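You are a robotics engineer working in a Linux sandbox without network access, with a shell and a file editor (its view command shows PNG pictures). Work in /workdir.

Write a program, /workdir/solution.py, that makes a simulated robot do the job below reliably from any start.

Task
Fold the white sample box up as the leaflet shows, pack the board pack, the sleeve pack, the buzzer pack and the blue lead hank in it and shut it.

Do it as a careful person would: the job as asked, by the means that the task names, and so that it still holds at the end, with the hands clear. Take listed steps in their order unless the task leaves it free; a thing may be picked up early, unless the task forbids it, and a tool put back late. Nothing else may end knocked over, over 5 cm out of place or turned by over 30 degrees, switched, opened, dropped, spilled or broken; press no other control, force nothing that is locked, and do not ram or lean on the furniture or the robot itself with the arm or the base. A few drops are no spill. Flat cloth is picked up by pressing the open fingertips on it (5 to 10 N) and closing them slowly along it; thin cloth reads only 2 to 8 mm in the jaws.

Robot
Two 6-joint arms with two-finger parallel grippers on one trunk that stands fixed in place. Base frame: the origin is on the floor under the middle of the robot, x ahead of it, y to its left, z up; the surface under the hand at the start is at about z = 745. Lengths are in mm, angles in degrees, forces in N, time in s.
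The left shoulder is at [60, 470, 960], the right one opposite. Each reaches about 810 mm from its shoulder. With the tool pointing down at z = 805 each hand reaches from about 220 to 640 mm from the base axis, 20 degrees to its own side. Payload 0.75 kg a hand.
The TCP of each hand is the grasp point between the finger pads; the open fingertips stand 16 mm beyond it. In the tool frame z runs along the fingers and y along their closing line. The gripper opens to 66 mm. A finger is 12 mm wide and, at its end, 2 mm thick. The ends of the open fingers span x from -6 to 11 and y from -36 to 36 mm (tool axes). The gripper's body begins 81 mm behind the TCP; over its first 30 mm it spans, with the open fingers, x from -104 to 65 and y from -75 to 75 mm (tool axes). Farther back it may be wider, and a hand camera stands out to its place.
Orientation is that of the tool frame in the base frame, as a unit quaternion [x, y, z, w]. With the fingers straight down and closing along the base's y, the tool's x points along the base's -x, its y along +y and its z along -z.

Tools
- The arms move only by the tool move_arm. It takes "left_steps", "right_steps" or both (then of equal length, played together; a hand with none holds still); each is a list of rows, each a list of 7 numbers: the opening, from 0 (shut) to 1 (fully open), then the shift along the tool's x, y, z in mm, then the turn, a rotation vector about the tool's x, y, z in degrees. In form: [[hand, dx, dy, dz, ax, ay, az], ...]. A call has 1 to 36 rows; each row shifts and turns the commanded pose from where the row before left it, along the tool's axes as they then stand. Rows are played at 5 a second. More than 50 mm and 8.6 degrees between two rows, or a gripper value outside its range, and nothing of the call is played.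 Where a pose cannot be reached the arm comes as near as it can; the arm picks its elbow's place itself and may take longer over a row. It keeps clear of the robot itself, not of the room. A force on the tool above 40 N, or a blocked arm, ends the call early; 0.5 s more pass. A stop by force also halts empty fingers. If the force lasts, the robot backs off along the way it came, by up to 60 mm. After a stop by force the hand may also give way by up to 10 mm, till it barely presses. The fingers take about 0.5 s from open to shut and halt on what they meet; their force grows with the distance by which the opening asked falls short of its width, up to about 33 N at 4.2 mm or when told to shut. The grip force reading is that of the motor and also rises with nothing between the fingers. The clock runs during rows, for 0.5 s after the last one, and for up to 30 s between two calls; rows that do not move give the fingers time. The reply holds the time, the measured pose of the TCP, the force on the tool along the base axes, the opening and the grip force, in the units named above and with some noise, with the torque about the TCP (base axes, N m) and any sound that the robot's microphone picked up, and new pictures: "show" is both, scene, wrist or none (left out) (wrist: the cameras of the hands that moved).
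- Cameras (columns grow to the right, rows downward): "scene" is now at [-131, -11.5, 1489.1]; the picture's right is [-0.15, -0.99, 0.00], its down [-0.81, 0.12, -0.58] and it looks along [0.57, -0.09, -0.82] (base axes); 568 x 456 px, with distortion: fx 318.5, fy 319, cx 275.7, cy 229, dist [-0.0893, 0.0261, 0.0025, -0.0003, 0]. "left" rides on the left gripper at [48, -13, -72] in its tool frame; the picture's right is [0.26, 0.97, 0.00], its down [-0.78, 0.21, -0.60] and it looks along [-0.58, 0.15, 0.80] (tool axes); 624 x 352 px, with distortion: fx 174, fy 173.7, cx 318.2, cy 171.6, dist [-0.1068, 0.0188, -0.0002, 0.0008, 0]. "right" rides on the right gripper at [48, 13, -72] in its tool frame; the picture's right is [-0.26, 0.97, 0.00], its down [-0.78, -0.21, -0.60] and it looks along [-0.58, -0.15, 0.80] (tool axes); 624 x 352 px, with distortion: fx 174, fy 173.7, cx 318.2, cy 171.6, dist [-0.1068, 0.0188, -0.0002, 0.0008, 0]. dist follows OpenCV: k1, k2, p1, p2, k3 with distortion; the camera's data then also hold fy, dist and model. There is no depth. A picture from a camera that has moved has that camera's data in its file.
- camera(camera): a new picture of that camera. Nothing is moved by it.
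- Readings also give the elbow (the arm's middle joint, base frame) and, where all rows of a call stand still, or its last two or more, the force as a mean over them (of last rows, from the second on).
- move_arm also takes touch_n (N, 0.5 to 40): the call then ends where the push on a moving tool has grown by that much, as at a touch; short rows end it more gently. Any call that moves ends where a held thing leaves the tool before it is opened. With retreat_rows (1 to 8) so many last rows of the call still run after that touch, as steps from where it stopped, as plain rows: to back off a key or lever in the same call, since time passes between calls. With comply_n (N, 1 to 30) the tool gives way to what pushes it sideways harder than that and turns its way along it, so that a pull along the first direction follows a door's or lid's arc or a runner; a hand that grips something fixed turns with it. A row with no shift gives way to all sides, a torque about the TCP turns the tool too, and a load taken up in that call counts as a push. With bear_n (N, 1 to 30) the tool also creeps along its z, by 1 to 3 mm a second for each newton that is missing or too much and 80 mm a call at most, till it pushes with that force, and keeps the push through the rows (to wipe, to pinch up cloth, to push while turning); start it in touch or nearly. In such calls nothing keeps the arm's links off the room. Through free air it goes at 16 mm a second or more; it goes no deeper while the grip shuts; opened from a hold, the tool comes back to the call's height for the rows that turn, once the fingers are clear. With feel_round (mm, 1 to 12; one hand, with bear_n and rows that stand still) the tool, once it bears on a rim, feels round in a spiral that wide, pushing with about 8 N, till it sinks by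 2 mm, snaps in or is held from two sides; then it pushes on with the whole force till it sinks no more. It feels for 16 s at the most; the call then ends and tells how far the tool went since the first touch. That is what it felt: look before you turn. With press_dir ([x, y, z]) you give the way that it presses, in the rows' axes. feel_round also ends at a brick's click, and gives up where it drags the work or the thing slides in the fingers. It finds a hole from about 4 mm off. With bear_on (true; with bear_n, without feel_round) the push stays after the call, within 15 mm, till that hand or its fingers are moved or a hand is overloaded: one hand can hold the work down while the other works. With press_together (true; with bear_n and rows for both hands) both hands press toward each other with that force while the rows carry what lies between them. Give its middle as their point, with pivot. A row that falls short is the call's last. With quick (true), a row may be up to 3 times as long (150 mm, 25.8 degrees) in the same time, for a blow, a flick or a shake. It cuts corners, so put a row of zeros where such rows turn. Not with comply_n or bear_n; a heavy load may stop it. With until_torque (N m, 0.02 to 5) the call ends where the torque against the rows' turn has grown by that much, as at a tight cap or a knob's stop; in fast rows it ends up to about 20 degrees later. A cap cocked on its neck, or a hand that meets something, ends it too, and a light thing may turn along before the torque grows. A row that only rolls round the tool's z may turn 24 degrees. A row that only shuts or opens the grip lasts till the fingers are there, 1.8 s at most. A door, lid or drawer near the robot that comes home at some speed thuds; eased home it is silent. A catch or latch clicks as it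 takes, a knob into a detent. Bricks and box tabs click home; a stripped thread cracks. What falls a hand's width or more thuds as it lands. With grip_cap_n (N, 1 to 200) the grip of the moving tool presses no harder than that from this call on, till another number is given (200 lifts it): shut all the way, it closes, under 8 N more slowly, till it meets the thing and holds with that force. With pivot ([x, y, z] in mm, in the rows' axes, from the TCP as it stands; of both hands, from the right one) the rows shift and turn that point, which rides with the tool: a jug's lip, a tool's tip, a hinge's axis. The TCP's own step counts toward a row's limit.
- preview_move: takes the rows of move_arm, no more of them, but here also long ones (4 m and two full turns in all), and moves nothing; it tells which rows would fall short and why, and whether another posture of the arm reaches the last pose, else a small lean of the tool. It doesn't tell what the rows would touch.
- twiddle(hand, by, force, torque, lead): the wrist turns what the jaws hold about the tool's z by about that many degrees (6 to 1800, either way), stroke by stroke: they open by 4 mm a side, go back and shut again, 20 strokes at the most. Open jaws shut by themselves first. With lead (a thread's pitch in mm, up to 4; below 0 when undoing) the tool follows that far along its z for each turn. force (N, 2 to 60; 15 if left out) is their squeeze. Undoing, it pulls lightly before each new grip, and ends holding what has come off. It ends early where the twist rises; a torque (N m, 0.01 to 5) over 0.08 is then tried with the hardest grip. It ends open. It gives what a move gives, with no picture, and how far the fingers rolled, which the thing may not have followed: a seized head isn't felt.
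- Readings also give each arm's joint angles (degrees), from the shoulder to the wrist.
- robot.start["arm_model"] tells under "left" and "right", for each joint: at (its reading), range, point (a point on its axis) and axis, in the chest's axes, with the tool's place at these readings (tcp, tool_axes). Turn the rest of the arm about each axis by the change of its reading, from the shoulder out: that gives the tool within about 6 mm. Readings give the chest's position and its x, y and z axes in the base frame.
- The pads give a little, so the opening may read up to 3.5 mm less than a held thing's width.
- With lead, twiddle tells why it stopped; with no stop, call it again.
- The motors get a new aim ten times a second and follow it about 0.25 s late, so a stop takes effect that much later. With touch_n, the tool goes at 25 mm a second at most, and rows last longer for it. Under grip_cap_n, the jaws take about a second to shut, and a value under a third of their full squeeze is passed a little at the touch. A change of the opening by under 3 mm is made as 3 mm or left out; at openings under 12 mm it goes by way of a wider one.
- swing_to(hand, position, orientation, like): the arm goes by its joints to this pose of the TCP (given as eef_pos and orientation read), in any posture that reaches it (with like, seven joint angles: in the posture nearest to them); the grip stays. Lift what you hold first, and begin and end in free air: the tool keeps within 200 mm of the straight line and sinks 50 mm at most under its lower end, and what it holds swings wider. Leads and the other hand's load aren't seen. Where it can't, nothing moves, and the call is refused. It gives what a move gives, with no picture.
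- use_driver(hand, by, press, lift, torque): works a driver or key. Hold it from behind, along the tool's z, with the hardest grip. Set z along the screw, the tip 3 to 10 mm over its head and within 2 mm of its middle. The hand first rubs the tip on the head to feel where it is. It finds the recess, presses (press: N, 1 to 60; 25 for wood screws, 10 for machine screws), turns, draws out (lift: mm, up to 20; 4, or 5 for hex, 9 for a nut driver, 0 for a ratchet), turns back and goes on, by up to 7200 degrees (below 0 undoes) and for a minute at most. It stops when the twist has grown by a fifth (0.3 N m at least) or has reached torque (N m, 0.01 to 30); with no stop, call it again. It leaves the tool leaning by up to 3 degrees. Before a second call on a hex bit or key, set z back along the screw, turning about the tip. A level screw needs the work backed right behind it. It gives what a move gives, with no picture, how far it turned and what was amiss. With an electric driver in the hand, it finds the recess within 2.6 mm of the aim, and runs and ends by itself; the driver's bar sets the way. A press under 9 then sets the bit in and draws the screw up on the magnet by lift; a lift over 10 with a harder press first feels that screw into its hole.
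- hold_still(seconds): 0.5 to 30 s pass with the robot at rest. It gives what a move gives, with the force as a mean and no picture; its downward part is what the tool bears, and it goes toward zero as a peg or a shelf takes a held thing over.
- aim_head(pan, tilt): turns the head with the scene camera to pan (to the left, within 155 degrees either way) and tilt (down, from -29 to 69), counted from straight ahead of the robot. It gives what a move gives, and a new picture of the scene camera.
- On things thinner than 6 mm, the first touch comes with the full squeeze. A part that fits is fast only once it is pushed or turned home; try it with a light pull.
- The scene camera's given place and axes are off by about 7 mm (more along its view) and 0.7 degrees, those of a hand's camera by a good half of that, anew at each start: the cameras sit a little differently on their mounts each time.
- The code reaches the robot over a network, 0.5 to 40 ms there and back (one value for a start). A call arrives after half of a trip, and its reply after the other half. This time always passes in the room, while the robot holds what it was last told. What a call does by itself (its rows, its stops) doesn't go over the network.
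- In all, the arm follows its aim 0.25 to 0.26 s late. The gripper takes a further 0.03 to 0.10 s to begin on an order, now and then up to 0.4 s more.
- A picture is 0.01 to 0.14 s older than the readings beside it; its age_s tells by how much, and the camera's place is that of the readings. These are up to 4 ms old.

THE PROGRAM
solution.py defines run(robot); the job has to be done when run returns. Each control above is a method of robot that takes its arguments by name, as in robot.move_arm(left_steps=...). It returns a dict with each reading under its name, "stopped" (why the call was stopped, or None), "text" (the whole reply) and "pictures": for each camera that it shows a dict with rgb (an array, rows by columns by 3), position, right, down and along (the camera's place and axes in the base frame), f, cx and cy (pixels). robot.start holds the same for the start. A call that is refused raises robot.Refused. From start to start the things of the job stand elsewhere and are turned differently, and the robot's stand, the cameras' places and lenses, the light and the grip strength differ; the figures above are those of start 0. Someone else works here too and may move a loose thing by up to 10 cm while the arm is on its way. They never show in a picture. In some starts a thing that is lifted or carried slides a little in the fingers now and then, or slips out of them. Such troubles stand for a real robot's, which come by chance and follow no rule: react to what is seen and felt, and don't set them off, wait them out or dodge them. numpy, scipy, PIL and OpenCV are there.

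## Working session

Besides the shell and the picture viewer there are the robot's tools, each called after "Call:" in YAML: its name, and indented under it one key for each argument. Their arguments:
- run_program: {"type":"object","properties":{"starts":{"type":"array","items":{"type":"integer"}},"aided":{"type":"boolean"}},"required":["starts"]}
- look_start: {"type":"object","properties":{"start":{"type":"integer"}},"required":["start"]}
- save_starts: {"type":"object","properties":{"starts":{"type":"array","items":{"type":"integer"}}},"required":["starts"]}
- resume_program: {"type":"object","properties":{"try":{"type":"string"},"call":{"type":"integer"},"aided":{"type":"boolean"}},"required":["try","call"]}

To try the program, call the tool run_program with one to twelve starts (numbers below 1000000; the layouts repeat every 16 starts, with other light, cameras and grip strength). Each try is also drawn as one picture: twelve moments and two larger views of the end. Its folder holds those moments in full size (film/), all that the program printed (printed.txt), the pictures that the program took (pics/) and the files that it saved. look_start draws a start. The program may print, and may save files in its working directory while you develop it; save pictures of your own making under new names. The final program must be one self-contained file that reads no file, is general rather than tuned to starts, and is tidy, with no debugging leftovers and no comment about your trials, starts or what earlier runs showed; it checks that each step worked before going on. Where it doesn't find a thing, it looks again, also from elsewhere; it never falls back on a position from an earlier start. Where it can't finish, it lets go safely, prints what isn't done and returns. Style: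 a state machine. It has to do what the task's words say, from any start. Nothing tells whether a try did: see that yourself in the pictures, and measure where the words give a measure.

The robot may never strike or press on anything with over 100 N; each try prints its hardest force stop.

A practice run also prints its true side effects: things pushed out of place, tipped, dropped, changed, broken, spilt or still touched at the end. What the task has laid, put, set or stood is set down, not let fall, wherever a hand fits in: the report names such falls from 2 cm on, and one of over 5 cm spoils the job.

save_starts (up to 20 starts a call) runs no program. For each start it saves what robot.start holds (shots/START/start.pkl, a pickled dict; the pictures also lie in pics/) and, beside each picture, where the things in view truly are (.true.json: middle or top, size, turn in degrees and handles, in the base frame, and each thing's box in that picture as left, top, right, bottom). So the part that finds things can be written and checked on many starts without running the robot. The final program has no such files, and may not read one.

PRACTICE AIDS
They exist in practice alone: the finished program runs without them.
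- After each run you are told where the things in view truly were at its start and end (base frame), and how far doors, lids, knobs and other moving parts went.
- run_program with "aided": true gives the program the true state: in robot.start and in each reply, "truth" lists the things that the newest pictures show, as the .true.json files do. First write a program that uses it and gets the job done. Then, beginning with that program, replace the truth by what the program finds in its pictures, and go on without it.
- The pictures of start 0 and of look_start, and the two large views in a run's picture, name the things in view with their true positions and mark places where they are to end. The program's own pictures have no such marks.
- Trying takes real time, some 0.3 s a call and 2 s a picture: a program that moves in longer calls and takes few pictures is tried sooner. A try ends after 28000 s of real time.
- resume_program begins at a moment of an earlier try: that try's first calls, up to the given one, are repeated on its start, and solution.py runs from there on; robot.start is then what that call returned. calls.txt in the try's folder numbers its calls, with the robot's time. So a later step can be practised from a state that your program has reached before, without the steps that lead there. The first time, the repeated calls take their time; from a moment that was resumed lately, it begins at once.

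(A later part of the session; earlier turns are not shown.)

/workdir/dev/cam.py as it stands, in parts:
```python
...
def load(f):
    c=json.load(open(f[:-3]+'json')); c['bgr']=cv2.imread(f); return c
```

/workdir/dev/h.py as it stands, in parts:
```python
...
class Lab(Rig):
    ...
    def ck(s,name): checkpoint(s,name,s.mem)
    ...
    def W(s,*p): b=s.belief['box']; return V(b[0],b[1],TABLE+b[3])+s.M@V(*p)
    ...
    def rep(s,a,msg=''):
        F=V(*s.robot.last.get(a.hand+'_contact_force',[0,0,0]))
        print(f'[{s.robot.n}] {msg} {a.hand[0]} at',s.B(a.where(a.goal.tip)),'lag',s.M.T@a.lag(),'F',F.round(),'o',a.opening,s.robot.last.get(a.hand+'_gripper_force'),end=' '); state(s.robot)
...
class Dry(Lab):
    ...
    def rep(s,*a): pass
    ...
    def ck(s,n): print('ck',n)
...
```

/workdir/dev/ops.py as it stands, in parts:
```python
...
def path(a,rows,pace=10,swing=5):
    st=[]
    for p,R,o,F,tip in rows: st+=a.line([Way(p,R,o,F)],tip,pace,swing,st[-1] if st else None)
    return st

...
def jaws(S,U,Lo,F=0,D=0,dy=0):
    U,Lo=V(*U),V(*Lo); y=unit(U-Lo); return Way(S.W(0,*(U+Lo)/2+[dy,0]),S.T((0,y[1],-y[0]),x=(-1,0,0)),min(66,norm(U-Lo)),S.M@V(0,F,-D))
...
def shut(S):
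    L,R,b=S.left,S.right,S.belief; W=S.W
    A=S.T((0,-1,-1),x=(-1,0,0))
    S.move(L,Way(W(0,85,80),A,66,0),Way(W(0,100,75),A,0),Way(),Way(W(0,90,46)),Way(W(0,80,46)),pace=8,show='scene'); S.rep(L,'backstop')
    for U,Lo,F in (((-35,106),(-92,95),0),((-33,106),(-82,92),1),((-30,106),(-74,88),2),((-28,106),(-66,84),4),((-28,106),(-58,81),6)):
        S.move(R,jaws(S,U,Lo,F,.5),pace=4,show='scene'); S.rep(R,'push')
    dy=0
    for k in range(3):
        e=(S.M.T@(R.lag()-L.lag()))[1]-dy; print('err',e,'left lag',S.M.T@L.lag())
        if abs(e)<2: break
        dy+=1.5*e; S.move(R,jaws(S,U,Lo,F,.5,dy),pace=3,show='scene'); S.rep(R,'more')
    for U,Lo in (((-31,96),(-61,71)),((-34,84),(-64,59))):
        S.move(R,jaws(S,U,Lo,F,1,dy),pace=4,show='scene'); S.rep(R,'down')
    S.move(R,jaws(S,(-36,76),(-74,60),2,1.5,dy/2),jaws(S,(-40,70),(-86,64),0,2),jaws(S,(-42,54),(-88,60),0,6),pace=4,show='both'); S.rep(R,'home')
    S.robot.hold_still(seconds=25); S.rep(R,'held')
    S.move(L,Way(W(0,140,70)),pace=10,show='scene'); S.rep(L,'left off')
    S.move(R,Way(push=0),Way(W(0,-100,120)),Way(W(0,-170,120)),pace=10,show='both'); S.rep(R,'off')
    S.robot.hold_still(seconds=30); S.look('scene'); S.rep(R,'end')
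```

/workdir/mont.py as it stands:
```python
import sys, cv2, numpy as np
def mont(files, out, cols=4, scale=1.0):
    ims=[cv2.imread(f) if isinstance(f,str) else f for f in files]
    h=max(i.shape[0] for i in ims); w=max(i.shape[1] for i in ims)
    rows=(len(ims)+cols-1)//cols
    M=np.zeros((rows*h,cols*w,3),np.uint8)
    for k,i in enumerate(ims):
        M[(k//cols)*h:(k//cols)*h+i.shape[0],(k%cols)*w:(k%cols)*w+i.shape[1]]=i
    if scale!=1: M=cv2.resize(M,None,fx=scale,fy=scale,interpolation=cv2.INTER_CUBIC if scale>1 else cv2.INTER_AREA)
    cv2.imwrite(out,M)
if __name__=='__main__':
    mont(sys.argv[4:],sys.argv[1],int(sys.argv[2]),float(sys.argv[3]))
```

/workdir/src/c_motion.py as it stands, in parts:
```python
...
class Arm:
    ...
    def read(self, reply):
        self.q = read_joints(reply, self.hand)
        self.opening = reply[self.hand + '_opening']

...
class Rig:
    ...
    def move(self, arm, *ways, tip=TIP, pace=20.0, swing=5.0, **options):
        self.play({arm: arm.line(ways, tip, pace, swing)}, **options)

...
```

Call:
resume_program:
  try: "038_start9"
  call: 158
  aided: true

```text
start 9: the program ran to its end; ended at 609 s after 16 calls; force stops 0; side effects: kit box lid is still touched; kit box flap is still touched; picture: runs/041_start9/film.png
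truly, at the start (base frame, mm): white sample box middle [397.0, 111.0, 746.0], turned 10.0 degrees; board pack middle [413.0, -224.0, 755.0], turned -66.0 degrees; white sample box inside top [397.0, 112.0, 748.0], turned 10.0 degrees; sleeve pack middle [294.0, -170.0, 754.0], turned -55.0 degrees; buzzer pack middle [607.0, -235.0, 754.0], turned 80.0 degrees; blue lead hank middle [438.0, -137.0, 755.0], turned 149.0 degrees; white sample box left side middle [287.0, 90.0, 746.0], turned to -0.0 degrees (shut 90.0, open 0.0); white sample box left front ear middle [306.0, -13.0, 746.0], turned to -0.0 degrees (shut 90.0, open 0.0); white sample box left back ear middle [268.0, 193.0, 746.0], turned to 0.0 degrees (shut 90.0, open 0.0); white sample box front wall middle [416.0, 8.0, 746.0], turned to -0.0 degrees (shut 90.0, open 0.0); white sample box wall top middle [421.0, -21.0, 746.0], turned to -0.0 degrees (shut 90.0, open 0.0); white sample box inner wall middle [426.0, -49.0, 746.0], turned to -0.0 degrees (shut 90.0, open 0.0); white sample box back wall middle [378.0, 214.0, 746.0], turned to -0.0 degrees (shut 90.0, open 0.0); white sample box right side middle [507.0, 131.0, 746.0], turned to -0.0 degrees (shut 90.0, open 0.0); white sample box left lid wing middle [260.0, 296.0, 746.0], turned to 0.0 degrees (shut 90.0, open 0.0); white sample box right front ear middle [526.0, 28.0, 746.0], turned to -0.0 degrees (shut 90.0, open 0.0)
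truly, at the end (base frame, mm): white sample box middle [385.0, 21.0, 746.0], turned -4.0 degrees; board pack middle [413.0, -224.0, 755.0], turned -66.0 degrees; white sample box inside top [385.0, 23.0, 748.0], turned -4.0 degrees; sleeve pack middle [294.0, -170.0, 754.0], turned -55.0 degrees; buzzer pack middle [607.0, -235.0, 754.0], turned 80.0 degrees; blue lead hank middle [438.0, -137.0, 755.0], turned 149.0 degrees; white sample box lid flap middle [382.0, -28.0, 836.0], turned to 122.1 degrees (shut 90.0, open 0.0); white sample box back wall middle [391.0, 102.0, 772.0], turned to 85.1 degrees (shut 90.0, open 0.0); white sample box wall top middle [380.0, -55.0, 798.0], turned to 80.7 degrees (shut 90.0, open 0.0); white sample box lid middle [386.0, 37.0, 827.0], turned to 71.3 degrees (shut 90.0, open 0.0); white sample box right back ear middle [448.0, 93.0, 772.0], turned to 89.3 degrees (shut 90.0, open 0.0); white sample box inner wall middle [380.0, -51.0, 773.0], turned to 98.4 degrees (shut 90.0, open 0.0); white sample box left back ear middle [332.0, 101.0, 772.0], turned to 89.3 degrees (shut 90.0, open 0.0); white sample box front wall middle [380.0, -58.0, 772.0], turned to 89.5 degrees (shut 90.0, open 0.0); white sample box left front ear middle [323.0, -51.0, 772.0], turned to 89.6 degrees (shut 90.0, open 0.0); white sample box left lid wing middle [303.0, 31.0, 810.0], turned to 88.5 degrees (shut 90.0, open 0.0)
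truly, parts that move: white sample box left side turns from 90 (shut) to 0 (open) degrees: -0 at the start, -0 to 89.7 on the way, 89.7 at the end; white sample box left front ear turns from 90 (shut) to 0 (open) degrees: -0 at the start, -0 to 89.6 on the way, 89.6 at the end; white sample box left back ear turns from 90 (shut) to 0 (open) degrees: 0 at the start, 0 to 90.1 on the way, 89.3 at the end; white sample box front wall turns from 90 (shut) to 0 (open) degrees: -0 at the start, -0 to 90.5 on the way, 89.5 at the end; white sample box wall top turns from 90 (shut) to 0 (open) degrees: -0 at the start, -0 to 81.9 on the way, 80.7 at the end; white sample box inner wall turns from 90 (shut) to 0 (open) degrees: -0 at the start, -0 to 98.5 on the way, 98.4 at the end; white sample box back wall turns from 90 (shut) to 0 (open) degrees: -0 at the start, -0 to 90.5 on the way, 85.1 at the end; white sample box right side turns from 90 (shut) to 0 (open) degrees: -0 at the start, -0 to 89.8 on the way, 89.8 at the end
 o 0.0 20.2 | box [393.0, 29.0, 746.0] -4.0 0 ls?=89.7 lfe?=89.6 lbe=90.0 fw=89.5 top=80.7 in=98.4 bw=90.5 rs?=89.8 lw=88.7 rfe=89.6 rbe=90.0 lid=64.5 rw?=87.9 flap=52.9
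[166] push r at [  0.9 -63.7 100.5] lag [-0.9  0.2  0. ] F [ -9. -11.   3.] o 58.1 0.6 | box [394.0, 31.0, 746.0] -4.0 0 ls?=89.7 lfe?=89.6 lbe=89.6 fw=89.5 top=80.7 in=98.4 bw=89.7 rs?=89.8 lw=88.7 rfe=89.6 rbe=89.6 lid=64.9 rw?=87.9 flap=60.2
[167] push r at [ -0.4 -58.   98.6] lag [0.4 0.5 0.4] F [12. 14. -2.] o 51.4 0.3 | box [393.0, 32.0, 746.0] -4.0 0 ls?=89.7 lfe?=89.6 lbe=89.6 fw=89.5 top=80.7 in=98.4 bw=89.8 rs?=89.8 lw=88.7 rfe=89.6 rbe=89.6 lid=65.3 rw?=87.9 flap=72.9
[168] push r at [ -0.9 -50.7  97.4] lag [ 0.9 -1.3 -0.4] F [13. 14. -2.] o 47.7 1.1 | box [393.0, 32.0, 746.0] -4.0 0 ls?=89.7 lfe?=89.6 lbe=89.6 fw=89.5 top=80.7 in=98.4 bw=89.6 rs?=89.8 lw=88.7 rfe=89.6 rbe=89.6 lid=64.7 rw?=87.9 flap=91.7
[169] push r at [ -2.6 -42.3  98.1] lag [ 2.6 -4.7 -3.1] F [13. 10. -2.] o 44.0 0.4 | box [392.0, 31.0, 746.0] -5.0 0 ls?=89.7 lfe?=89.6 lbe=89.6 fw=89.5 top=80.7 in=98.4 bw=89.2 rs?=89.8 lw=88.7 rfe?=89.6 rbe=89.6 lid=64.5 rw=87.8 flap=112.6
[170] push r at [ -8.  -35.5  95.9] lag [ 8.  -7.5 -2.4] F [13.  9. -5.] o 39.2 0.6 | box [390.0, 31.0, 746.0] -6.0 0 ls?=89.7 lfe?=89.6 lbe=89.5 fw=89.5 top=80.7 in=98.4 bw=88.2 rs?=89.8 lw=88.7 rfe?=89.6 rbe=89.5 lid=63.0 rw=87.8 flap=127.5
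err -7.864808036861549 left lag [-1.8  0.4  0.1]
[171] more r at [-12.  -39.  110.2] lag [ 12.  -15.8 -16.7] F [ 8. 10. -1.] o 40.2 11.1 | box [385.0, 23.0, 746.0] -4.0 0 ls?=89.7 lfe?=89.6 lbe=90.0 fw=89.5 top=80.7 in=98.4 bw=90.5 rs?=89.8 lw=88.7 rfe?=89.6 rbe=90.0 lid=51.1 rw=87.7 flap=119.9
err -5.1940620014249 left lag [-1.5  1.2  0.2]
[172] more r at [-11.7 -47.6 107.3] lag [ 11.7 -14.9 -13.8] F [10. 11. -1.] o 41.4 13.7 | box [385.0, 17.0, 746.0] -4.0 0 ls?=89.7 lfe?=89.6 lbe=90.0 fw=89.5 top=80.7 in=98.4 bw=90.5 rs?=89.8 lw=88.7 rfe?=89.6 rbe=90.0 lid=52.8 rw=87.8 flap=117.7
err 3.3254783684325133 left lag [-1.6  1.3  0.3]
[173] more r at [-11.  -43.2 105.8] lag [ 11.  -14.4 -12.3] F [ -9. -10.   7.] o 41.6 14.1 | box [385.0, 17.0, 746.0] -4.0 0 ls?=89.7 lfe?=89.6 lbe=89.2 fw=89.5 top=80.7 in=98.4 bw=84.4 rs?=89.8 lw=88.7 rfe?=89.6 rbe=89.3 lid=59.7 rw=87.8 flap=117.6
TROUBLE a move ended early: stopped in row 3 (right hand): the held thing left the tool; the commanded pose is now the measured one
[('h.py', 181), ('solution.py', 5), ('ops.py', 192), ('c_motion.py', 159), ('c_motion.py', 153)]
```

```bash
cd /workdir && grep -n "==" runs/041_start9/printed.txt; python3 - <<'E'
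s=open('dev/ops.py').read()
i=s.index("    for U,Lo,F in (((-35,106)"); j=s.index("    S.robot.hold_still(seconds=25); S.rep(R,'held')\n    S.move(L,Way(W(0,140,70))")
s=s[:i]+'''    S.move(R,*[jaws(S,U,Lo,F,.5) for U,Lo,F in (((-35,106),(-92,95),0),((-33,106),(-82,92),0),((-30,106),(-74,88),.5),((-28,106),(-66,84),1),((-28,106),(-62,81),1.5))],pace=4,show='scene'); S.rep(R,'push')
    for U,Lo in (((-31,96),(-63,71)),((-34,84),(-66,59))):
        S.move(R,jaws(S,U,Lo,1.5,1),pace=4,show='scene'); S.rep(R,'down')
    S.move(R,jaws(S,(-36,76),(-76,60),0,1.5),jaws(S,(-40,70),(-86,64),0,2),jaws(S,(-42,54),(-88,60),0,6),pace=4,show='both'); S.rep(R,'home')
'''+s[j:]
open('dev/ops.py','w').write(s)
E
cat > solution.py <<'E'
import sys; sys.path.insert(0,'/workdir/dev')
from ops import *
@guard
def run(S):
    shut(S); S.ck('shut')
E
```

```text
6:== checkpoint onlid: call 164 t=594.4
```

Call:
resume_program:
  try: "041_start9"
  call: 164
  aided: true

```text
start 9: the program ran to its end; ended at 668 s after 11 calls; force stops 0; side effects: none; picture: runs/042_start9/film.png
truly, at the start (base frame, mm): white sample box middle [397.0, 111.0, 746.0], turned 10.0 degrees; board pack middle [413.0, -224.0, 755.0], turned -66.0 degrees; white sample box inside top [397.0, 112.0, 748.0], turned 10.0 degrees; sleeve pack middle [294.0, -170.0, 754.0], turned -55.0 degrees; buzzer pack middle [607.0, -235.0, 754.0], turned 80.0 degrees; blue lead hank middle [438.0, -137.0, 755.0], turned 149.0 degrees; white sample box left side middle [287.0, 90.0, 746.0], turned to -0.0 degrees (shut 90.0, open 0.0); white sample box left front ear middle [306.0, -13.0, 746.0], turned to -0.0 degrees (shut 90.0, open 0.0); white sample box left back ear middle [268.0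, 193.0, 746.0], turned to 0.0 degrees (shut 90.0, open 0.0); white sample box front wall middle [416.0, 8.0, 746.0], turned to -0.0 degrees (shut 90.0, open 0.0); white sample box wall top middle [421.0, -21.0, 746.0], turned to -0.0 degrees (shut 90.0, open 0.0); white sample box inner wall middle [426.0, -49.0, 746.0], turned to -0.0 degrees (shut 90.0, open 0.0); white sample box back wall middle [378.0, 214.0, 746.0], turned to -0.0 degrees (shut 90.0, open 0.0); white sample box right side middle [507.0, 131.0, 746.0], turned to -0.0 degrees (shut 90.0, open 0.0); white sample box left lid wing middle [260.0, 296.0, 746.0], turned to 0.0 degrees (shut 90.0, open 0.0); white sample box right front ear middle [526.0, 28.0, 746.0], turned to -0.0 degrees (shut 90.0, open 0.0)
truly, at the end (base frame, mm): white sample box middle [392.0, 25.0, 746.0], turned -5.0 degrees; board pack middle [413.0, -224.0, 755.0], turned -66.0 degrees; white sample box inside top [392.0, 27.0, 748.0], turned -5.0 degrees; sleeve pack middle [294.0, -170.0, 754.0], turned -55.0 degrees; buzzer pack middle [607.0, -235.0, 754.0], turned 80.0 degrees; blue lead hank middle [438.0, -137.0, 755.0], turned 149.0 degrees; white sample box back wall middle [398.0, 105.0, 772.0], turned to 87.9 degrees (shut 90.0, open 0.0); white sample box left back ear middle [340.0, 106.0, 772.0], turned to 89.5 degrees (shut 90.0, open 0.0); white sample box right back ear middle [456.0, 96.0, 772.0], turned to 89.5 degrees (shut 90.0, open 0.0); white sample box wall top middle [386.0, -50.0, 798.0], turned to 80.7 degrees (shut 90.0, open 0.0); white sample box front wall middle [386.0, -54.0, 772.0], turned to 89.5 degrees (shut 90.0, open 0.0); white sample box inner wall middle [386.0, -47.0, 773.0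], turned to 98.4 degrees (shut 90.0, open 0.0); white sample box lid flap middle [387.0, -42.0, 770.0], turned to 85.2 degrees (shut 90.0, open 0.0); white sample box right front ear middle [443.0, -55.0, 772.0], turned to 89.6 degrees (shut 90.0, open 0.0); white sample box lid middle [393.0, 32.0, 794.0], turned to 94.6 degrees (shut 90.0, open 0.0); white sample box left lid wing middle [310.0, 36.0, 774.0], turned to 88.7 degrees (shut 90.0, open 0.0)
truly, parts that move: white sample box left side turns from 90 (shut) to 0 (open) degrees: -0 at the start, -0 to 89.7 on the way, 89.7 at the end; white sample box left front ear turns from 90 (shut) to 0 (open) degrees: -0 at the start, -0 to -0 on the way, -0 at the end; white sample box left back ear turns from 90 (shut) to 0 (open) degrees: 0 at the start, 0 to 90.1 on the way, 89.5 at the end; white sample box front wall turns from 90 (shut) to 0 (open) degrees: -0 at the start, -0 to 90.5 on the way, 89.5 at the end; white sample box wall top turns from 90 (shut) to 0 (open) degrees: -0 at the start, -0 to 81.9 on the way, 80.7 at the end; white sample box inner wall turns from 90 (shut) to 0 (open) degrees: -0 at the start, -0 to 98.5 on the way, 98.4 at the end; white sample box back wall turns from 90 (shut) to 0 (open) degrees: -0 at the start, -0 to 90.5 on the way, 87.9 at the end; white sample box right side turns from 90 (shut) to 0 (open) degrees: -0 at the start, -0 to 89.8 on the way, 89.8 at the end
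resumed /workdir/runs/041_start9/ck.pkl onlid
[165] backstop l at [-0.1 79.4 46. ] lag [ 0.1  0.6 -0. ] F [-8.  5.  5.] o 0.0 19.9 | box [393.0, 29.0, 746.0] -4.0 0 ls?=89.7 lfe?=89.6 lbe=90.0 fw=89.5 top=80.7 in=98.4 bw=90.5 rs?=89.8 lw=88.7 rfe=89.6 rbe=90.0 lid=64.5 rw?=87.9 flap=52.9
[166] push r at [ -0.3 -44.4  93.1] lag [ 0.3 -0.6  0.4] F [10.  8. -4.] o 44.0 0.5 | box [394.0, 32.0, 746.0] -4.0 0 ls?=89.7 lfe?=89.6 lbe=89.6 fw=89.5 top=80.7 in=98.4 bw=89.7 rs?=89.8 lw=88.7 rfe=89.6 rbe=89.6 lid=67.3 rw?=87.9 flap=114.7
[167] down r at [ -0.2 -46.9  83.1] lag [ 0.2 -0.1  0.4] F [ 1. -1.  5.] o 41.2 0.3 | box [394.0, 32.0, 746.0] -4.0 0 ls?=89.7 lfe?=89.6 lbe=89.6 fw=89.5 top=80.7 in=98.4 bw=89.4 rs?=89.8 lw=88.7 rfe=89.6 rbe=89.6 lid=71.4 rw?=87.9 flap=115.2
[168] down r at [ -2.1 -48.3  71.9] lag [ 2.1 -1.7 -0.4] F [3. 1. 6.] o 41.2 0.1 | box [394.0, 32.0, 746.0] -5.0 0 ls?=89.7 lfe?=89.6 lbe=89.6 fw=89.5 top=80.7 in=98.4 bw=89.7 rs?=89.8 lw=88.7 rfe=89.6 rbe=89.6 lid=74.9 rw?=87.9 flap=113.7
[169] home r at [ -1.3 -66.4  52.5] lag [1.3 1.4 4.5] F [-13. -19.   2.] o 46.8 0.2 | box [392.0, 26.0, 746.0] -5.0 0 ls?=89.7 lfe?=89.6 lbe=89.6 fw=89.5 top=80.7 in=98.4 bw=89.9 rs?=89.8 lw=88.7 rfe=89.6 rbe=89.6 lid=92.7 rw?=87.9 flap=87.5
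[170] held r at [ -1.3 -66.4  52.5] lag [1.3 1.4 4.5] F [-0. -2.  6.] o 46.8 0.0 | box [392.0, 26.0, 746.0] -5.0 0 ls?=89.7 lfe?=89.6 lbe=89.5 fw=89.5 top=80.7 in=98.4 bw=88.5 rs?=89.8 lw=88.7 rfe=89.6 rbe=89.5 lid=94.0 rw?=87.9 flap=85.9
[171] left off l at [  0.4 138.5  69.8] lag [-0.4  1.5  0.2] F [10. -6. -8.] o 0.0 20.1 | box [392.0, 26.0, 746.0] -5.0 0 ls=89.7 lfe?=89.6 lbe?=89.5 fw=89.5 top=80.7 in=98.4 bw=88.5 rs?=89.8 lw=88.7 rfe=89.6 rbe?=89.5 lid=94.1 rw=88.0 flap=85.8
[172] off r at [   0.4 -170.3  119. ] lag [-0.4  0.3  1. ] F [13. 15. -2.] o 46.8 0.2 | box [392.0, 25.0, 746.0] -5.0 0 ls?=89.7 lfe?=89.6 lbe=89.5 fw=89.5 top=80.7 in=98.4 bw=87.9 rs?=89.8 lw=88.7 rfe=89.6 rbe=89.5 lid=94.6 rw?=88.0 flap=85.2
[174] end r at [   0.4 -170.3  119. ] lag [-0.4  0.3  1. ] F [0. 0. 0.] o 46.8 None | box [392.0, 25.0, 746.0] -5.0 0 ls?=89.7 lfe?=89.6 lbe=89.5 fw=89.5 top=80.7 in=98.4 bw=87.9 rs?=89.8 lw=88.7 rfe=89.6 rbe=89.5 lid=94.6 rw?=88.0 flap=85.2
== checkpoint shut: call 175 t=668.4
```

View /workdir/runs/042_start9/film.png

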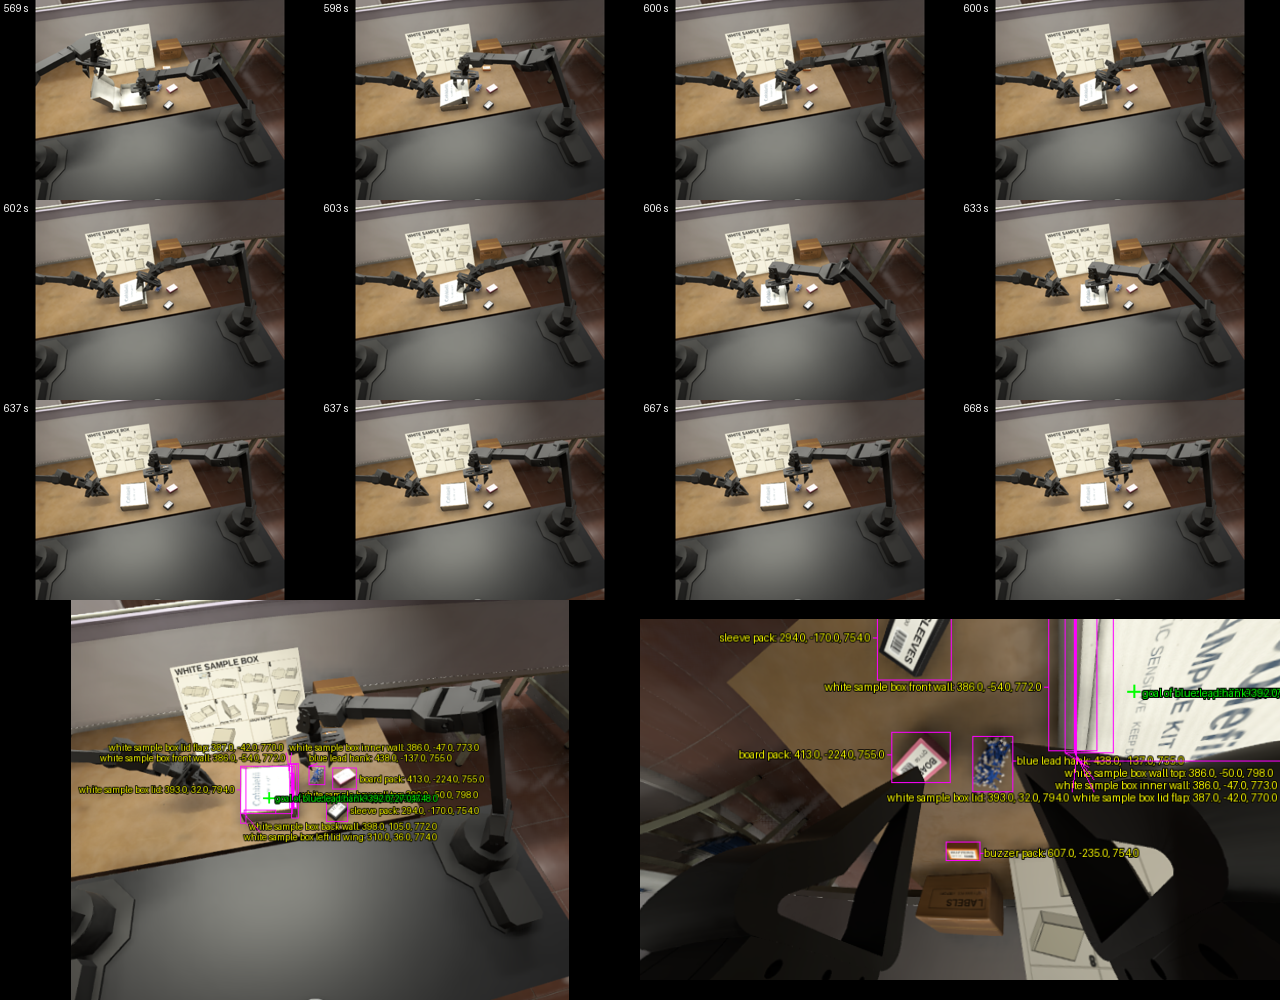

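```bash
cd /workdir
grep -h "slid" runs/*/printed.txt | cut -c1-170; cat dev/exp20.py dev/exp23.py; grep -l "side(S" runs/*/solution.py; cat runs/012_start9/solution.py
```

```text
[30] slid l at [47.2 12.8  5.4] lag [ 4.6  1.  -0.4] F [-5. -0. 12.] o 50.3 | box [404.0, 134.0, 746.0] 9.0 0 
[44] slid l at [23.   2.   5.2] lag [-0.2  1.9 -0.2] F [13. -9. 11.] o 50.7 | box [393.0, 140.0, 746.0] 6.0 0 
[63] slid r at [ -39.7 -117.2    5.6] lag [ 3.2 -1.  -0.6] F [ 0. -1. 15.] o 60.1 | box [380.0, 197.0, 747.0] 0.0 0 rs=72.9
[60] slid r at [ -10.4 -140.8    5.2] lag [ 5.6  1.5 -0.2] F [-5. -6. 18.] o 60.3 1.2 | box [359.0, 169.0, 747.0] 9.0 0 ls=72.5 rs=77.4
import sys; sys.path.insert(0,'/workdir/dev')
from ops import *
@guard
def run(S):
    L,R,b=S.left,S.right,S.belief; W=S.W
    S.look('scene')
    S.travel(R,W(-147,-130,110),S.T((.25,.3,-1),y=(1,0,0)))
    hold(S,L,40,-15,(0,-.45,-1),(1,0,0),8,50)
    slide(S,L,405,150,0); S.move(L,Way(push=V(0,0,-15)))
    side(S,-1,Y=-40); S.ck('side1')
    S.travel(R,W(-100,-130,110),S.T((.25,.5,-1),y=(1,0,0)))
    S.move(L,Way(push=V(0,0,-8))); slide(S,L,385,150,0)
    S.travel(L,W(147,90,110),S.T((-.25,-.3,-1),y=(-1,0,0)),tip=V(0,-33,16))
    hold(S,R,-10,-45,(.15,.75,-1),(1,-.2,0))
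    side(S,1,Y=-20); S.ck('side2')
    S.move(R,Way(push=V(0,0,-8))); lift(S,R)
    S.travel(L,W(0,60,110),DOWN)
    hold(S,R,-15,-180,(.25,.8,-1),(1,-.2,0),8,60); slide(S,R,385,200,0)
    for s,e in ((1,1),(-1,1),(1,-1),(-1,-1)): ear(S,s,e); S.ck(f"ear{s}{e}")
    S.look('scene'); S.sync(); S.ck('ears')
import sys; sys.path.insert(0,'/workdir/dev')
from ops import *
def fold(S,a,c,u,r,be,flip,N=6,F=16):
    P=Pinch(S,a,c,u,r,be,flip); d=66-r
    S.travel(a,P.c-P.u*(d-6)+EZ*16,P.R(-6),tip=P.tip(66),opening=66,height=70)
    P.go([(d-6,4,-6,66,66,0),(d-6,4,-6,66,66,3),(d+2,4,-6,66,66,2)],'edge',pace=4)
    d0=d+2
    P.go([(d0,0,-2.4,66,66,4),(d0,0,-2.4,66,66,F)],'seat')
    P.go([(d0,0,-2.4,66,0,F)]*3,'squeeze',grip_cap_n=N,show='wrist')
    for ph in ((1,4,8,12,16,20),(24,28,32,36,40),(44,48,52,55)):
        P.go([(d0,0,p,P.w(d,p),0,F) for p in ph],f'phi {ph[-1]}')
    S.look(a.hand)
    P.go([(d0,0,55,63,63,F),(d0,0,55,66,66,4),(d0-3,4,55,66,66,0),(d0-5,6,0,66,66,0),(d0+2,5,0,66,66,0),(d0+2,0,0,66,66,0),(d0+2,0,0,66,66,F)],'again')
    S.look(a.hand)
    d+=2; d0+=2; h=r*np.sin(rad(32))
    P.go([(d0,0,0,P.w(d,0,h),0,F)]*4,'squeeze')
    for ph in ((4,8,12),(16,20,24),(28,32,36),(40,44,48)):
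        P.go([(d0,0,p,min(a.opening,P.w(d,p,h)),18,F) for p in ph],f'phi {ph[-1]}')
    S.look(a.hand); S.look('scene')
    P.go([(d0,0,48,40,40,4),(d0,4,30,60,60,0),(d0,60,0,66,66,0)],'free',pace=10); S.sync()
@guard
def run(S):
    L,R,b=S.left,S.right,S.belief; W=S.W
    S.park(R); S.look('scene'); S.ck('parked')
    fold(S,L,(-86.5,10),(-1,0),51.5,.15,-1); S.ck('a')
    fold(S,L,(86.5,10),(1,0),51.5,.15,1); S.ck('b')
runs/016_start9/solution.py
runs/017_start9/solution.py
runs/018_start9/solution.py
runs/020_start9/solution.py
import sys; sys.path.insert(0,'/workdir/dev')
from h import *
@guard
def run(S):
    L,R,b=S.left,S.right,S.belief
    t=truebox(S.robot); b.suppose(b.at['box'][:3],t,[1,1,.003]); S.sync(); print(t)
    S.park(R)
    S.calib(L,[((0,0),(0,0,-1),(0,1,0),220),((60,-40),(.3,-.4,-1),(0,-1,0),150),((-70,60),(0,-.5,-1),(1,0,0),150),((60,60),(-.3,-.4,-1),(-1,0,0),150),((0,-100),(.3,-.6,-1),(-1,1,0),140)])
    S.park(L)
    S.calib(R,[((0,-60),(0,.4,-1),(0,-1,0),220),((60,-100),(.3,.5,-1),(0,1,0),150),((-70,-60),(-.2,.5,-1),(1,0,0),150),((60,0),(.3,.8,-1),(-1,0,0),150),((0,-140),(0,0,-1),(-1,-1,0),140)])
    S.ck('calib')
    S.travel(R,S.W(-30,-10,12),S.T((0,.7,-1),y=(1,0,0)),opening=40); S.rep(R,'above')
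    S.travel(L,S.W(146,10,12),S.T((-.2,-.3,-1),y=(-1,0,0)),tip=V(0,-33,16),opening=66); S.rep(L,'above')
    S.look('scene'); S.look('left'); S.look('right')
    S.ck('above')
```

```bash
cd /workdir && for r in 015 016 017 018 019 020; do d=$(ls -d runs/${r}_*); echo $d; grep -E "edge|lift |let |over|free" $d/printed.txt | cut -c1-190 | head -12; done
```

```text
runs/015_start9
[32] edge l at [136.4  11.4  -1.8] lag [ 1.6 -1.4  1.8] F [17. -2.  5.] o 65.9 | box [397.0, 110.0, 746.0] 10.0 0 
[39] edge l at [136.7  11.5  -1.2] lag [ 1.3 -1.5  1.2] F [18. -4.  7.] o 65.9 | box [394.0, 110.0, 746.0] 11.0 0 
[46] edge l at [134.3  12.2  -1.1] lag [ 3.7 -2.2  1.1] F [19.  0.  6.] o 65.9 | box [391.0, 110.0, 746.0] 12.0 0 
[53] edge l at [149.   12.7  -2.8] lag [-3.  -2.7  2.8] F [-8.  7.  1.] o 39.3 | box [388.0, 111.0, 746.0] 13.0 0 rs=0.8
[60] edge l at [136.3  11.2  -2.3] lag [ 1.7 -1.2  2.3] F [18. -2.  1.] o 65.9 | box [387.0, 112.0, 746.0] 13.0 0 
[67] edge l at [133.4  11.8  -2. ] lag [ 4.6 -1.8  2. ] F [14.  5. -0.] o 66.1 | box [384.0, 112.0, 746.0] 13.0 0 lbe=0.4 rbe=0.5
runs/016_start9
[32] over l at [73.2  8.  31.6] lag [8.8 2.  2.4] F [ 15. -10.  -5.] o 65.9 | box [395.0, 110.0, 746.0] 11.0 0 rs=5.2
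[35] over l at [69.7  8.1 32.6] lag [8.3 1.9 1.4] F [ 16. -10.  -6.] o 65.9 | box [395.0, 110.0, 746.0] 11.0 0 rs=5.3
[38] over l at [64.1  7.4 33.1] lag [8.9 2.6 0.9] F [16. -9. -6.] o 65.9 | box [395.0, 110.0, 746.0] 11.0 0 rs=5.3
runs/017_start9
runs/018_start9
[31] lift r at [-102.6  -28.    25.2] lag [-29.5  13.   -1.2] F [-0. -2. -9.] o 65.9 | box [396.0, 111.0, 746.0] 10.0 0 
[32] let r at [-144.5  -15.6    3.7] lag [-0.5  0.6 -0.7] F [ -6. -16.   6.] o 65.9 | box [396.0, 111.0, 746.0] 10.0 0 
[35] over r at [-68.6 -20.6  35.2] lag [-13.4   5.6  -1.2] F [-4. -7.  3.] o 65.9 | box [396.0, 111.0, 746.0] 10.0 0 
[38] over r at [-65.1 -21.8  35.9] lag [-12.9   6.8  -1.9] F [-12. -20.   2.] o 65.9 | box [396.0, 111.0, 746.0] 10.0 0 
[41] over r at [-58.7 -21.3  35.9] lag [-14.3   6.3  -1.9] F [-13. -20.   2.] o 65.9 | box [396.0, 111.0, 746.0] 10.0 0 
[49] lift l at [125.8  11.1  28.4] lag [ 6.2 -1.1 -4.4] F [24. -2. -3.] o 65.9 | box [393.0, 112.0, 746.0] 11.0 0 rs=34.9
[50] let l at [143.6  11.1   2.3] lag [ 1.4 -1.1  0.7] F [ 1. -1.  5.] o 65.9 | box [393.0, 111.0, 746.0] 11.0 0 rs=11.4
[53] over l at [69.9  7.8 36.1] lag [ 5.7  2.2 -2.1] F [18. -9. -3.] o 65.9 | box [392.0, 110.0, 746.0] 11.0 0 rs=111.6
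runs/019_start9
== checkpoint over: call 76 t=225.2
runs/020_start9
[35] edge r at [-136.4  -38.4    0.7] lag [-1.6 -1.6 -0.1] F [-23. -22.   5.] o 66.1 | box [404.0, 134.0, 746.0] 9.0 0 
[36] lift r at [-108.2  -51.7   24.4] lag [-23.9  11.7   0.2] F [-1.  1. -8.] o 65.9 | box [404.0, 134.0, 746.0] 9.0 0 
[37] let r at [-144.1  -39.4    4.2] lag [-0.9 -0.6 -0.6] F [ -5. -12.   5.] o 65.9 | box [404.0, 134.0, 746.0] 9.0 0 
[38] over r at [-56.9 -44.6  28. ] lag [-5.2  4.6  1.8] F [-12. -21.   3.] o 30.0 | box [404.0, 134.0, 746.0] 9.0 0 
[40] free r at [-107.4  -39.1   75.3] lag [-0.6 -0.9 -0.3] F [-0. -0. -8.] o 30.0 | box [404.0, 134.0, 746.0] 9.0 0 
[51] edge l at [133.4 -19.   -1.7] lag [ 4.6 -1.  -0.1] F [28. -7.  5.] o 65.9 | box [390.0, 142.0, 746.0] 6.0 0 
[52] lift l at [127.6 -18.8  22.6] lag [ 4.4 -1.2 -0.5] F [26. -8. -6.] o 65.9 | box [390.0, 142.0, 746.0] 6.0 0 rs=28.4
[53] let l at [145.8 -19.2  -0.6] lag [-0.8 -0.8  1.7] F [ 2. -0.  4.] o 65.9 | box [390.0, 142.0, 746.0] 6.0 0 rs=7.8
[54] over l at [ 62.3 -21.2  30.9] lag [-0.1  1.2 -3.6] F [ 18. -10.  -3.] o 30.7 | box [389.0, 141.0, 746.0] 6.0 0 rs=124.2
[56] free l at [109.3 -19.9  74.3] lag [-1.3 -0.1  0.7] F [ 1. -0. -7.] o 30.0 | box [389.0, 141.0, 746.0] 6.0 0 rs=73.7
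[69] free l at [44.3 78.8 73. ] lag [-0.8 -1.5 -0. ] F [-1. -0. -7.] o 19.9 | box [382.0, 197.0, 747.0] 0.0 0 rs=73.9 rbe=88.8
[75] free l at [-53.5  76.8  74.2] lag [-1.   0.1 -1.2] F [-1.  1. -8.] o 20.0 | box [382.0, 197.0, 747.0] 0.0 0 lbe=0.7 rs?=73.9 rbe=88.8
```

```bash
cd /workdir && python3 - <<'E'
import json,glob
for s in range(16):
    T={}
    for f in sorted(glob.glob(f'shots/{s}/pics/*.true.json')):
        d=json.load(open(f))
        for t in (d if isinstance(d,list) else d.get('things',d.get('truth',[]))): T[t['name']]=t
    g=lambda k:(tuple(int(v) for v in T[k]['centre'][:2])+(int(T[k]['yaw']),)) if k in T else None
    print(s,g('white sample box'),'|',g('board pack'),g('sleeve pack'),g('buzzer pack'),g('blue lead hank'),'| leaf',g('leaflet'),[ (k,g(k)) for k in T if not k.startswith('white') and k not in('board pack','sleeve pack','buzzer pack','blue lead hank','leaflet')])
print(T['leaflet'],T['board pack'])
E
ls shots/0 shots/0/pics; python3 - <<'E'
import cv2,sys
sys.path.insert(0,'/workdir')
from mont import mont
ims=[cv2.imread(f'/workdir/shots/{s}/pics/000_scene.png')[20:330] for s in range(16)]
mont(ims,'/workdir/v/a.png',4,0.88)
E
```

```text
0 (323, 157, -15) | (537, -38, 11) (432, -53, 56) (495, -153, -14) (323, -251, 108) | leaf None []
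1 (377, 215, 32) | (427, -55, -7) (313, -139, -118) (570, 3, 9) (410, -147, 127) | leaf (714, 234, -90) []
2 (463, 227, 8) | (607, -44, -72) (318, -6, -167) (394, -221, 146) (426, -139, -144) | leaf None []
3 (496, 202, -4) | (576, -38, -151) (391, -178, 65) (554, -271, 6) (474, -107, 128) | leaf None []
4 (375, 219, 20) | (312, -40, 61) (549, -122, 86) (477, -52, -164) (338, -173, -64) | leaf None []
5 (328, 86, 12) | (330, -187, 115) (494, -329, 46) (497, -119, -140) (318, -301, -18) | leaf None []
6 (463, 254, 30) | (422, -187, -51) (350, -21, 14) (475, -27, -137) (601, -42, -11) | leaf None []
7 (449, 90, -29) | (575, -375, 55) (345, -306, 106) (543, -116, 150) (551, -270, -45) | leaf None []
8 (457, 166, -14) | (540, -97, 174) (388, -183, -146) (385, -70, 26) (543, -192, 62) | leaf None []
9 (397, 111, 10) | (413, -224, -66) (294, -170, -55) (607, -235, 80) (438, -137, 149) | leaf None []
10 (417, 162, 22) | (594, -79, -6) (418, -106, -114) (575, -7, 1) (501, -101, -120) | leaf None []
11 (311, 161, -6) | (300, -140, -152) (296, -253, -88) (500, -18, 178) (473, -139, -177) | leaf None []
12 (400, 238, -30) | (374, -273, -55) (303, -136, 107) (630, -166, 74) (383, -21, 103) | leaf None []
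13 (486, 340, 13) | (460, -228, 62) (437, 85, 168) (609, -79, 88) (470, -88, -127) | leaf None []
14 (407, 213, 19) | (346, -65, 40) (315, -219, 60) (470, -30, -132) (409, -229, -105) | leaf None []
15 (452, 113, 4) | (316, -329, 122) (332, -136, 131) (436, -151, -129) (548, -141, 2) | leaf None []
shots/0:
pics
start.pkl

shots/0/pics:
000_left.json
000_left.png
000_left.true.json
000_right.json
000_right.png
000_right.true.json
000_scene.json
000_scene.png
000_scene.true.jsonTraceback (most recent call last):
  File "<stdin>", line 9, in <module>
KeyError: 'leaflet'
```

View /workdir/v/a.png

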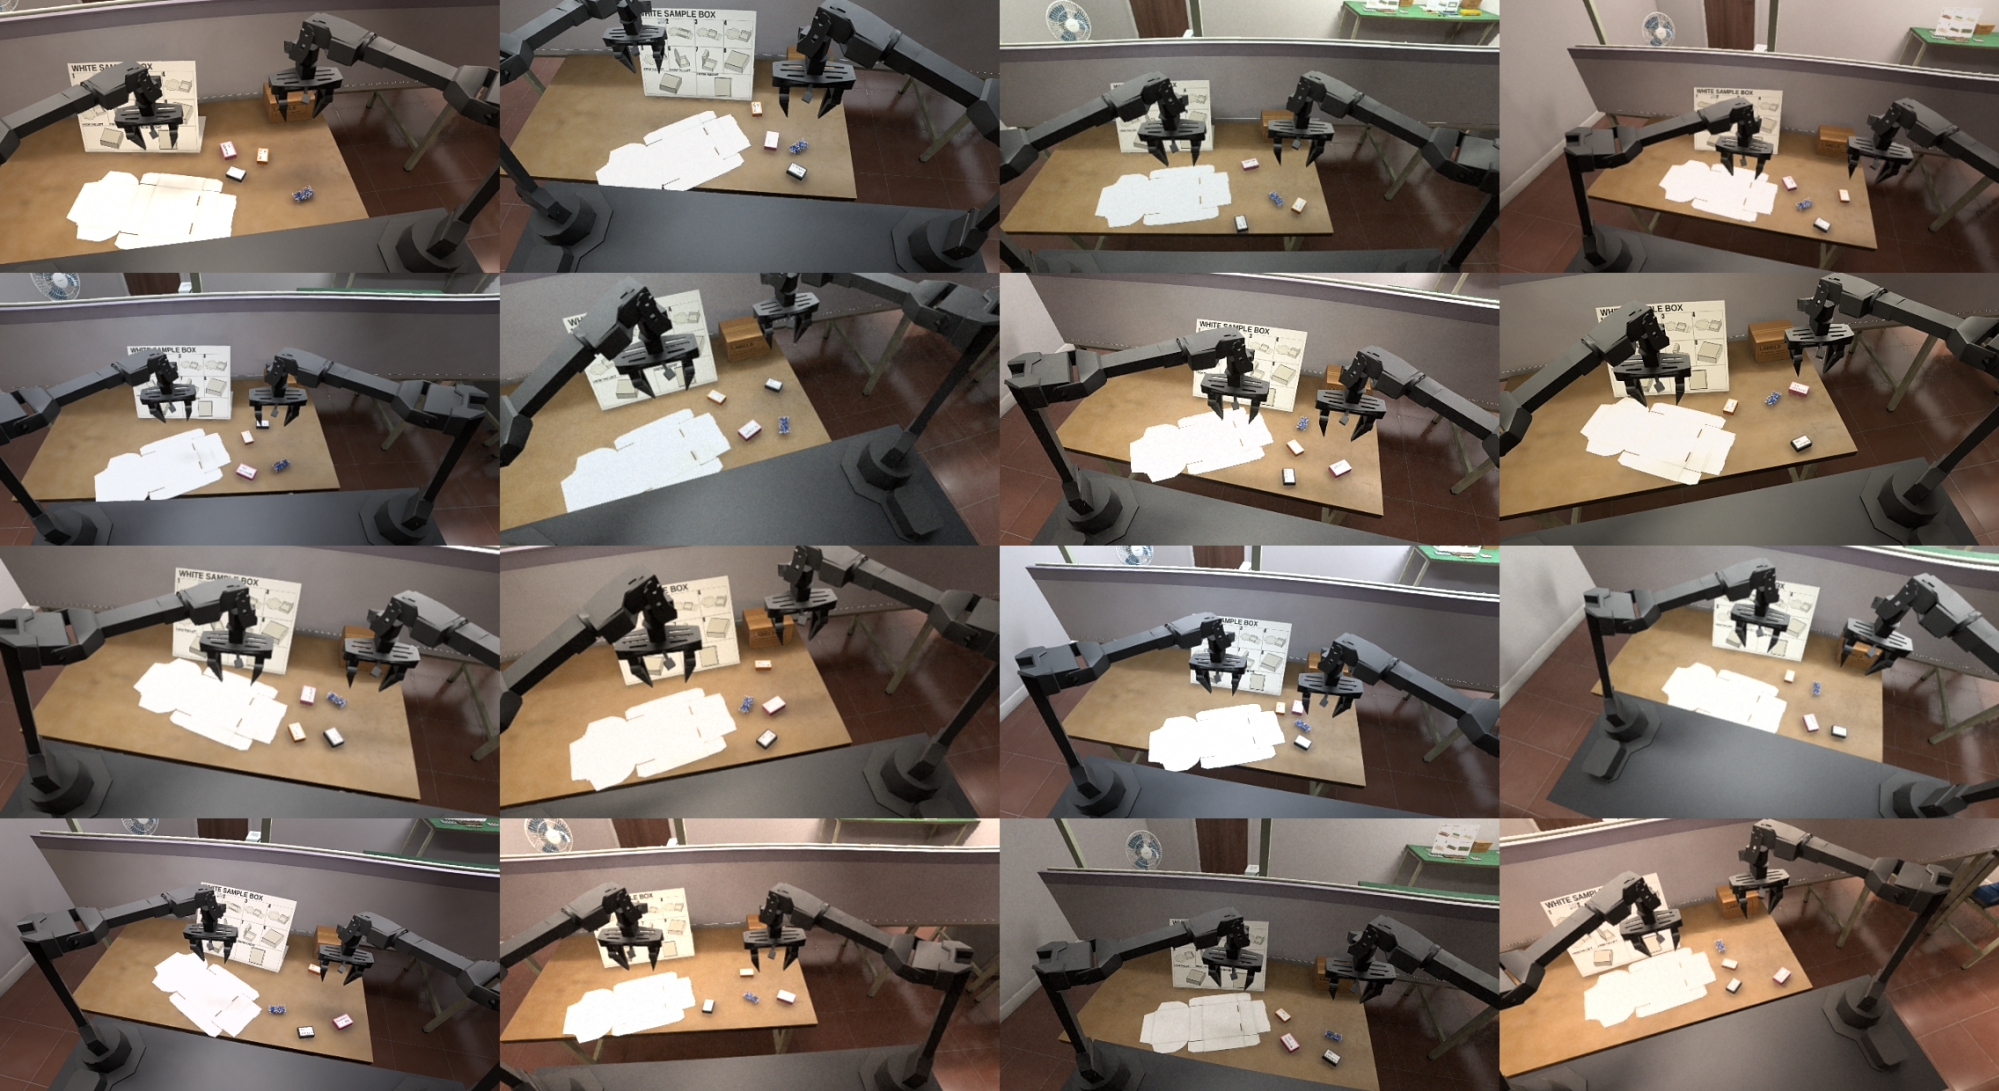

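```bash
cd /workdir && python3 - <<'E'
import cv2,json,numpy as np
N=['board pack','sleeve pack','buzzer pack','blue lead hank']
rows=[]
for cam,h in (('right',34),('scene',20)):
  for n in N:
    row=[]
    for s in range(16):
        im=cv2.imread(f'shots/{s}/pics/000_{cam}.png'); d=json.load(open(f'shots/{s}/pics/000_{cam}.true.json'))
        d=d if isinstance(d,list) else d.get('things')
        t=[t for t in d if t['name']==n]
        if not t: row.append(np.zeros((120,120,3),np.uint8)); continue
        b=t[0]['box']; c=(int((b[0]+b[2])/2),int((b[1]+b[3])/2))
        row.append(cv2.resize(cv2.getRectSubPix(im,(2*h,2*h),c),(120,120),interpolation=cv2.INTER_CUBIC))
    rows.append(np.hstack(row))
print(t[0])
cv2.imwrite('v/a.png',np.vstack(rows))
import pickle
for s in range(16):
    st=pickle.load(open(f'shots/{s}/start.pkl','rb')); c=st['pictures']['scene']; print(s,np.round(c['position']),round(c['f']),st.get('head pan, tilt'),np.round(st['left_eef_pos']),np.round(st['right_eef_pos']),st['chest position'])
print(st.keys())
E
```

```text
Traceback (most recent call last):
  File "<stdin>", line 12, in <module>
KeyError: 'box'
```

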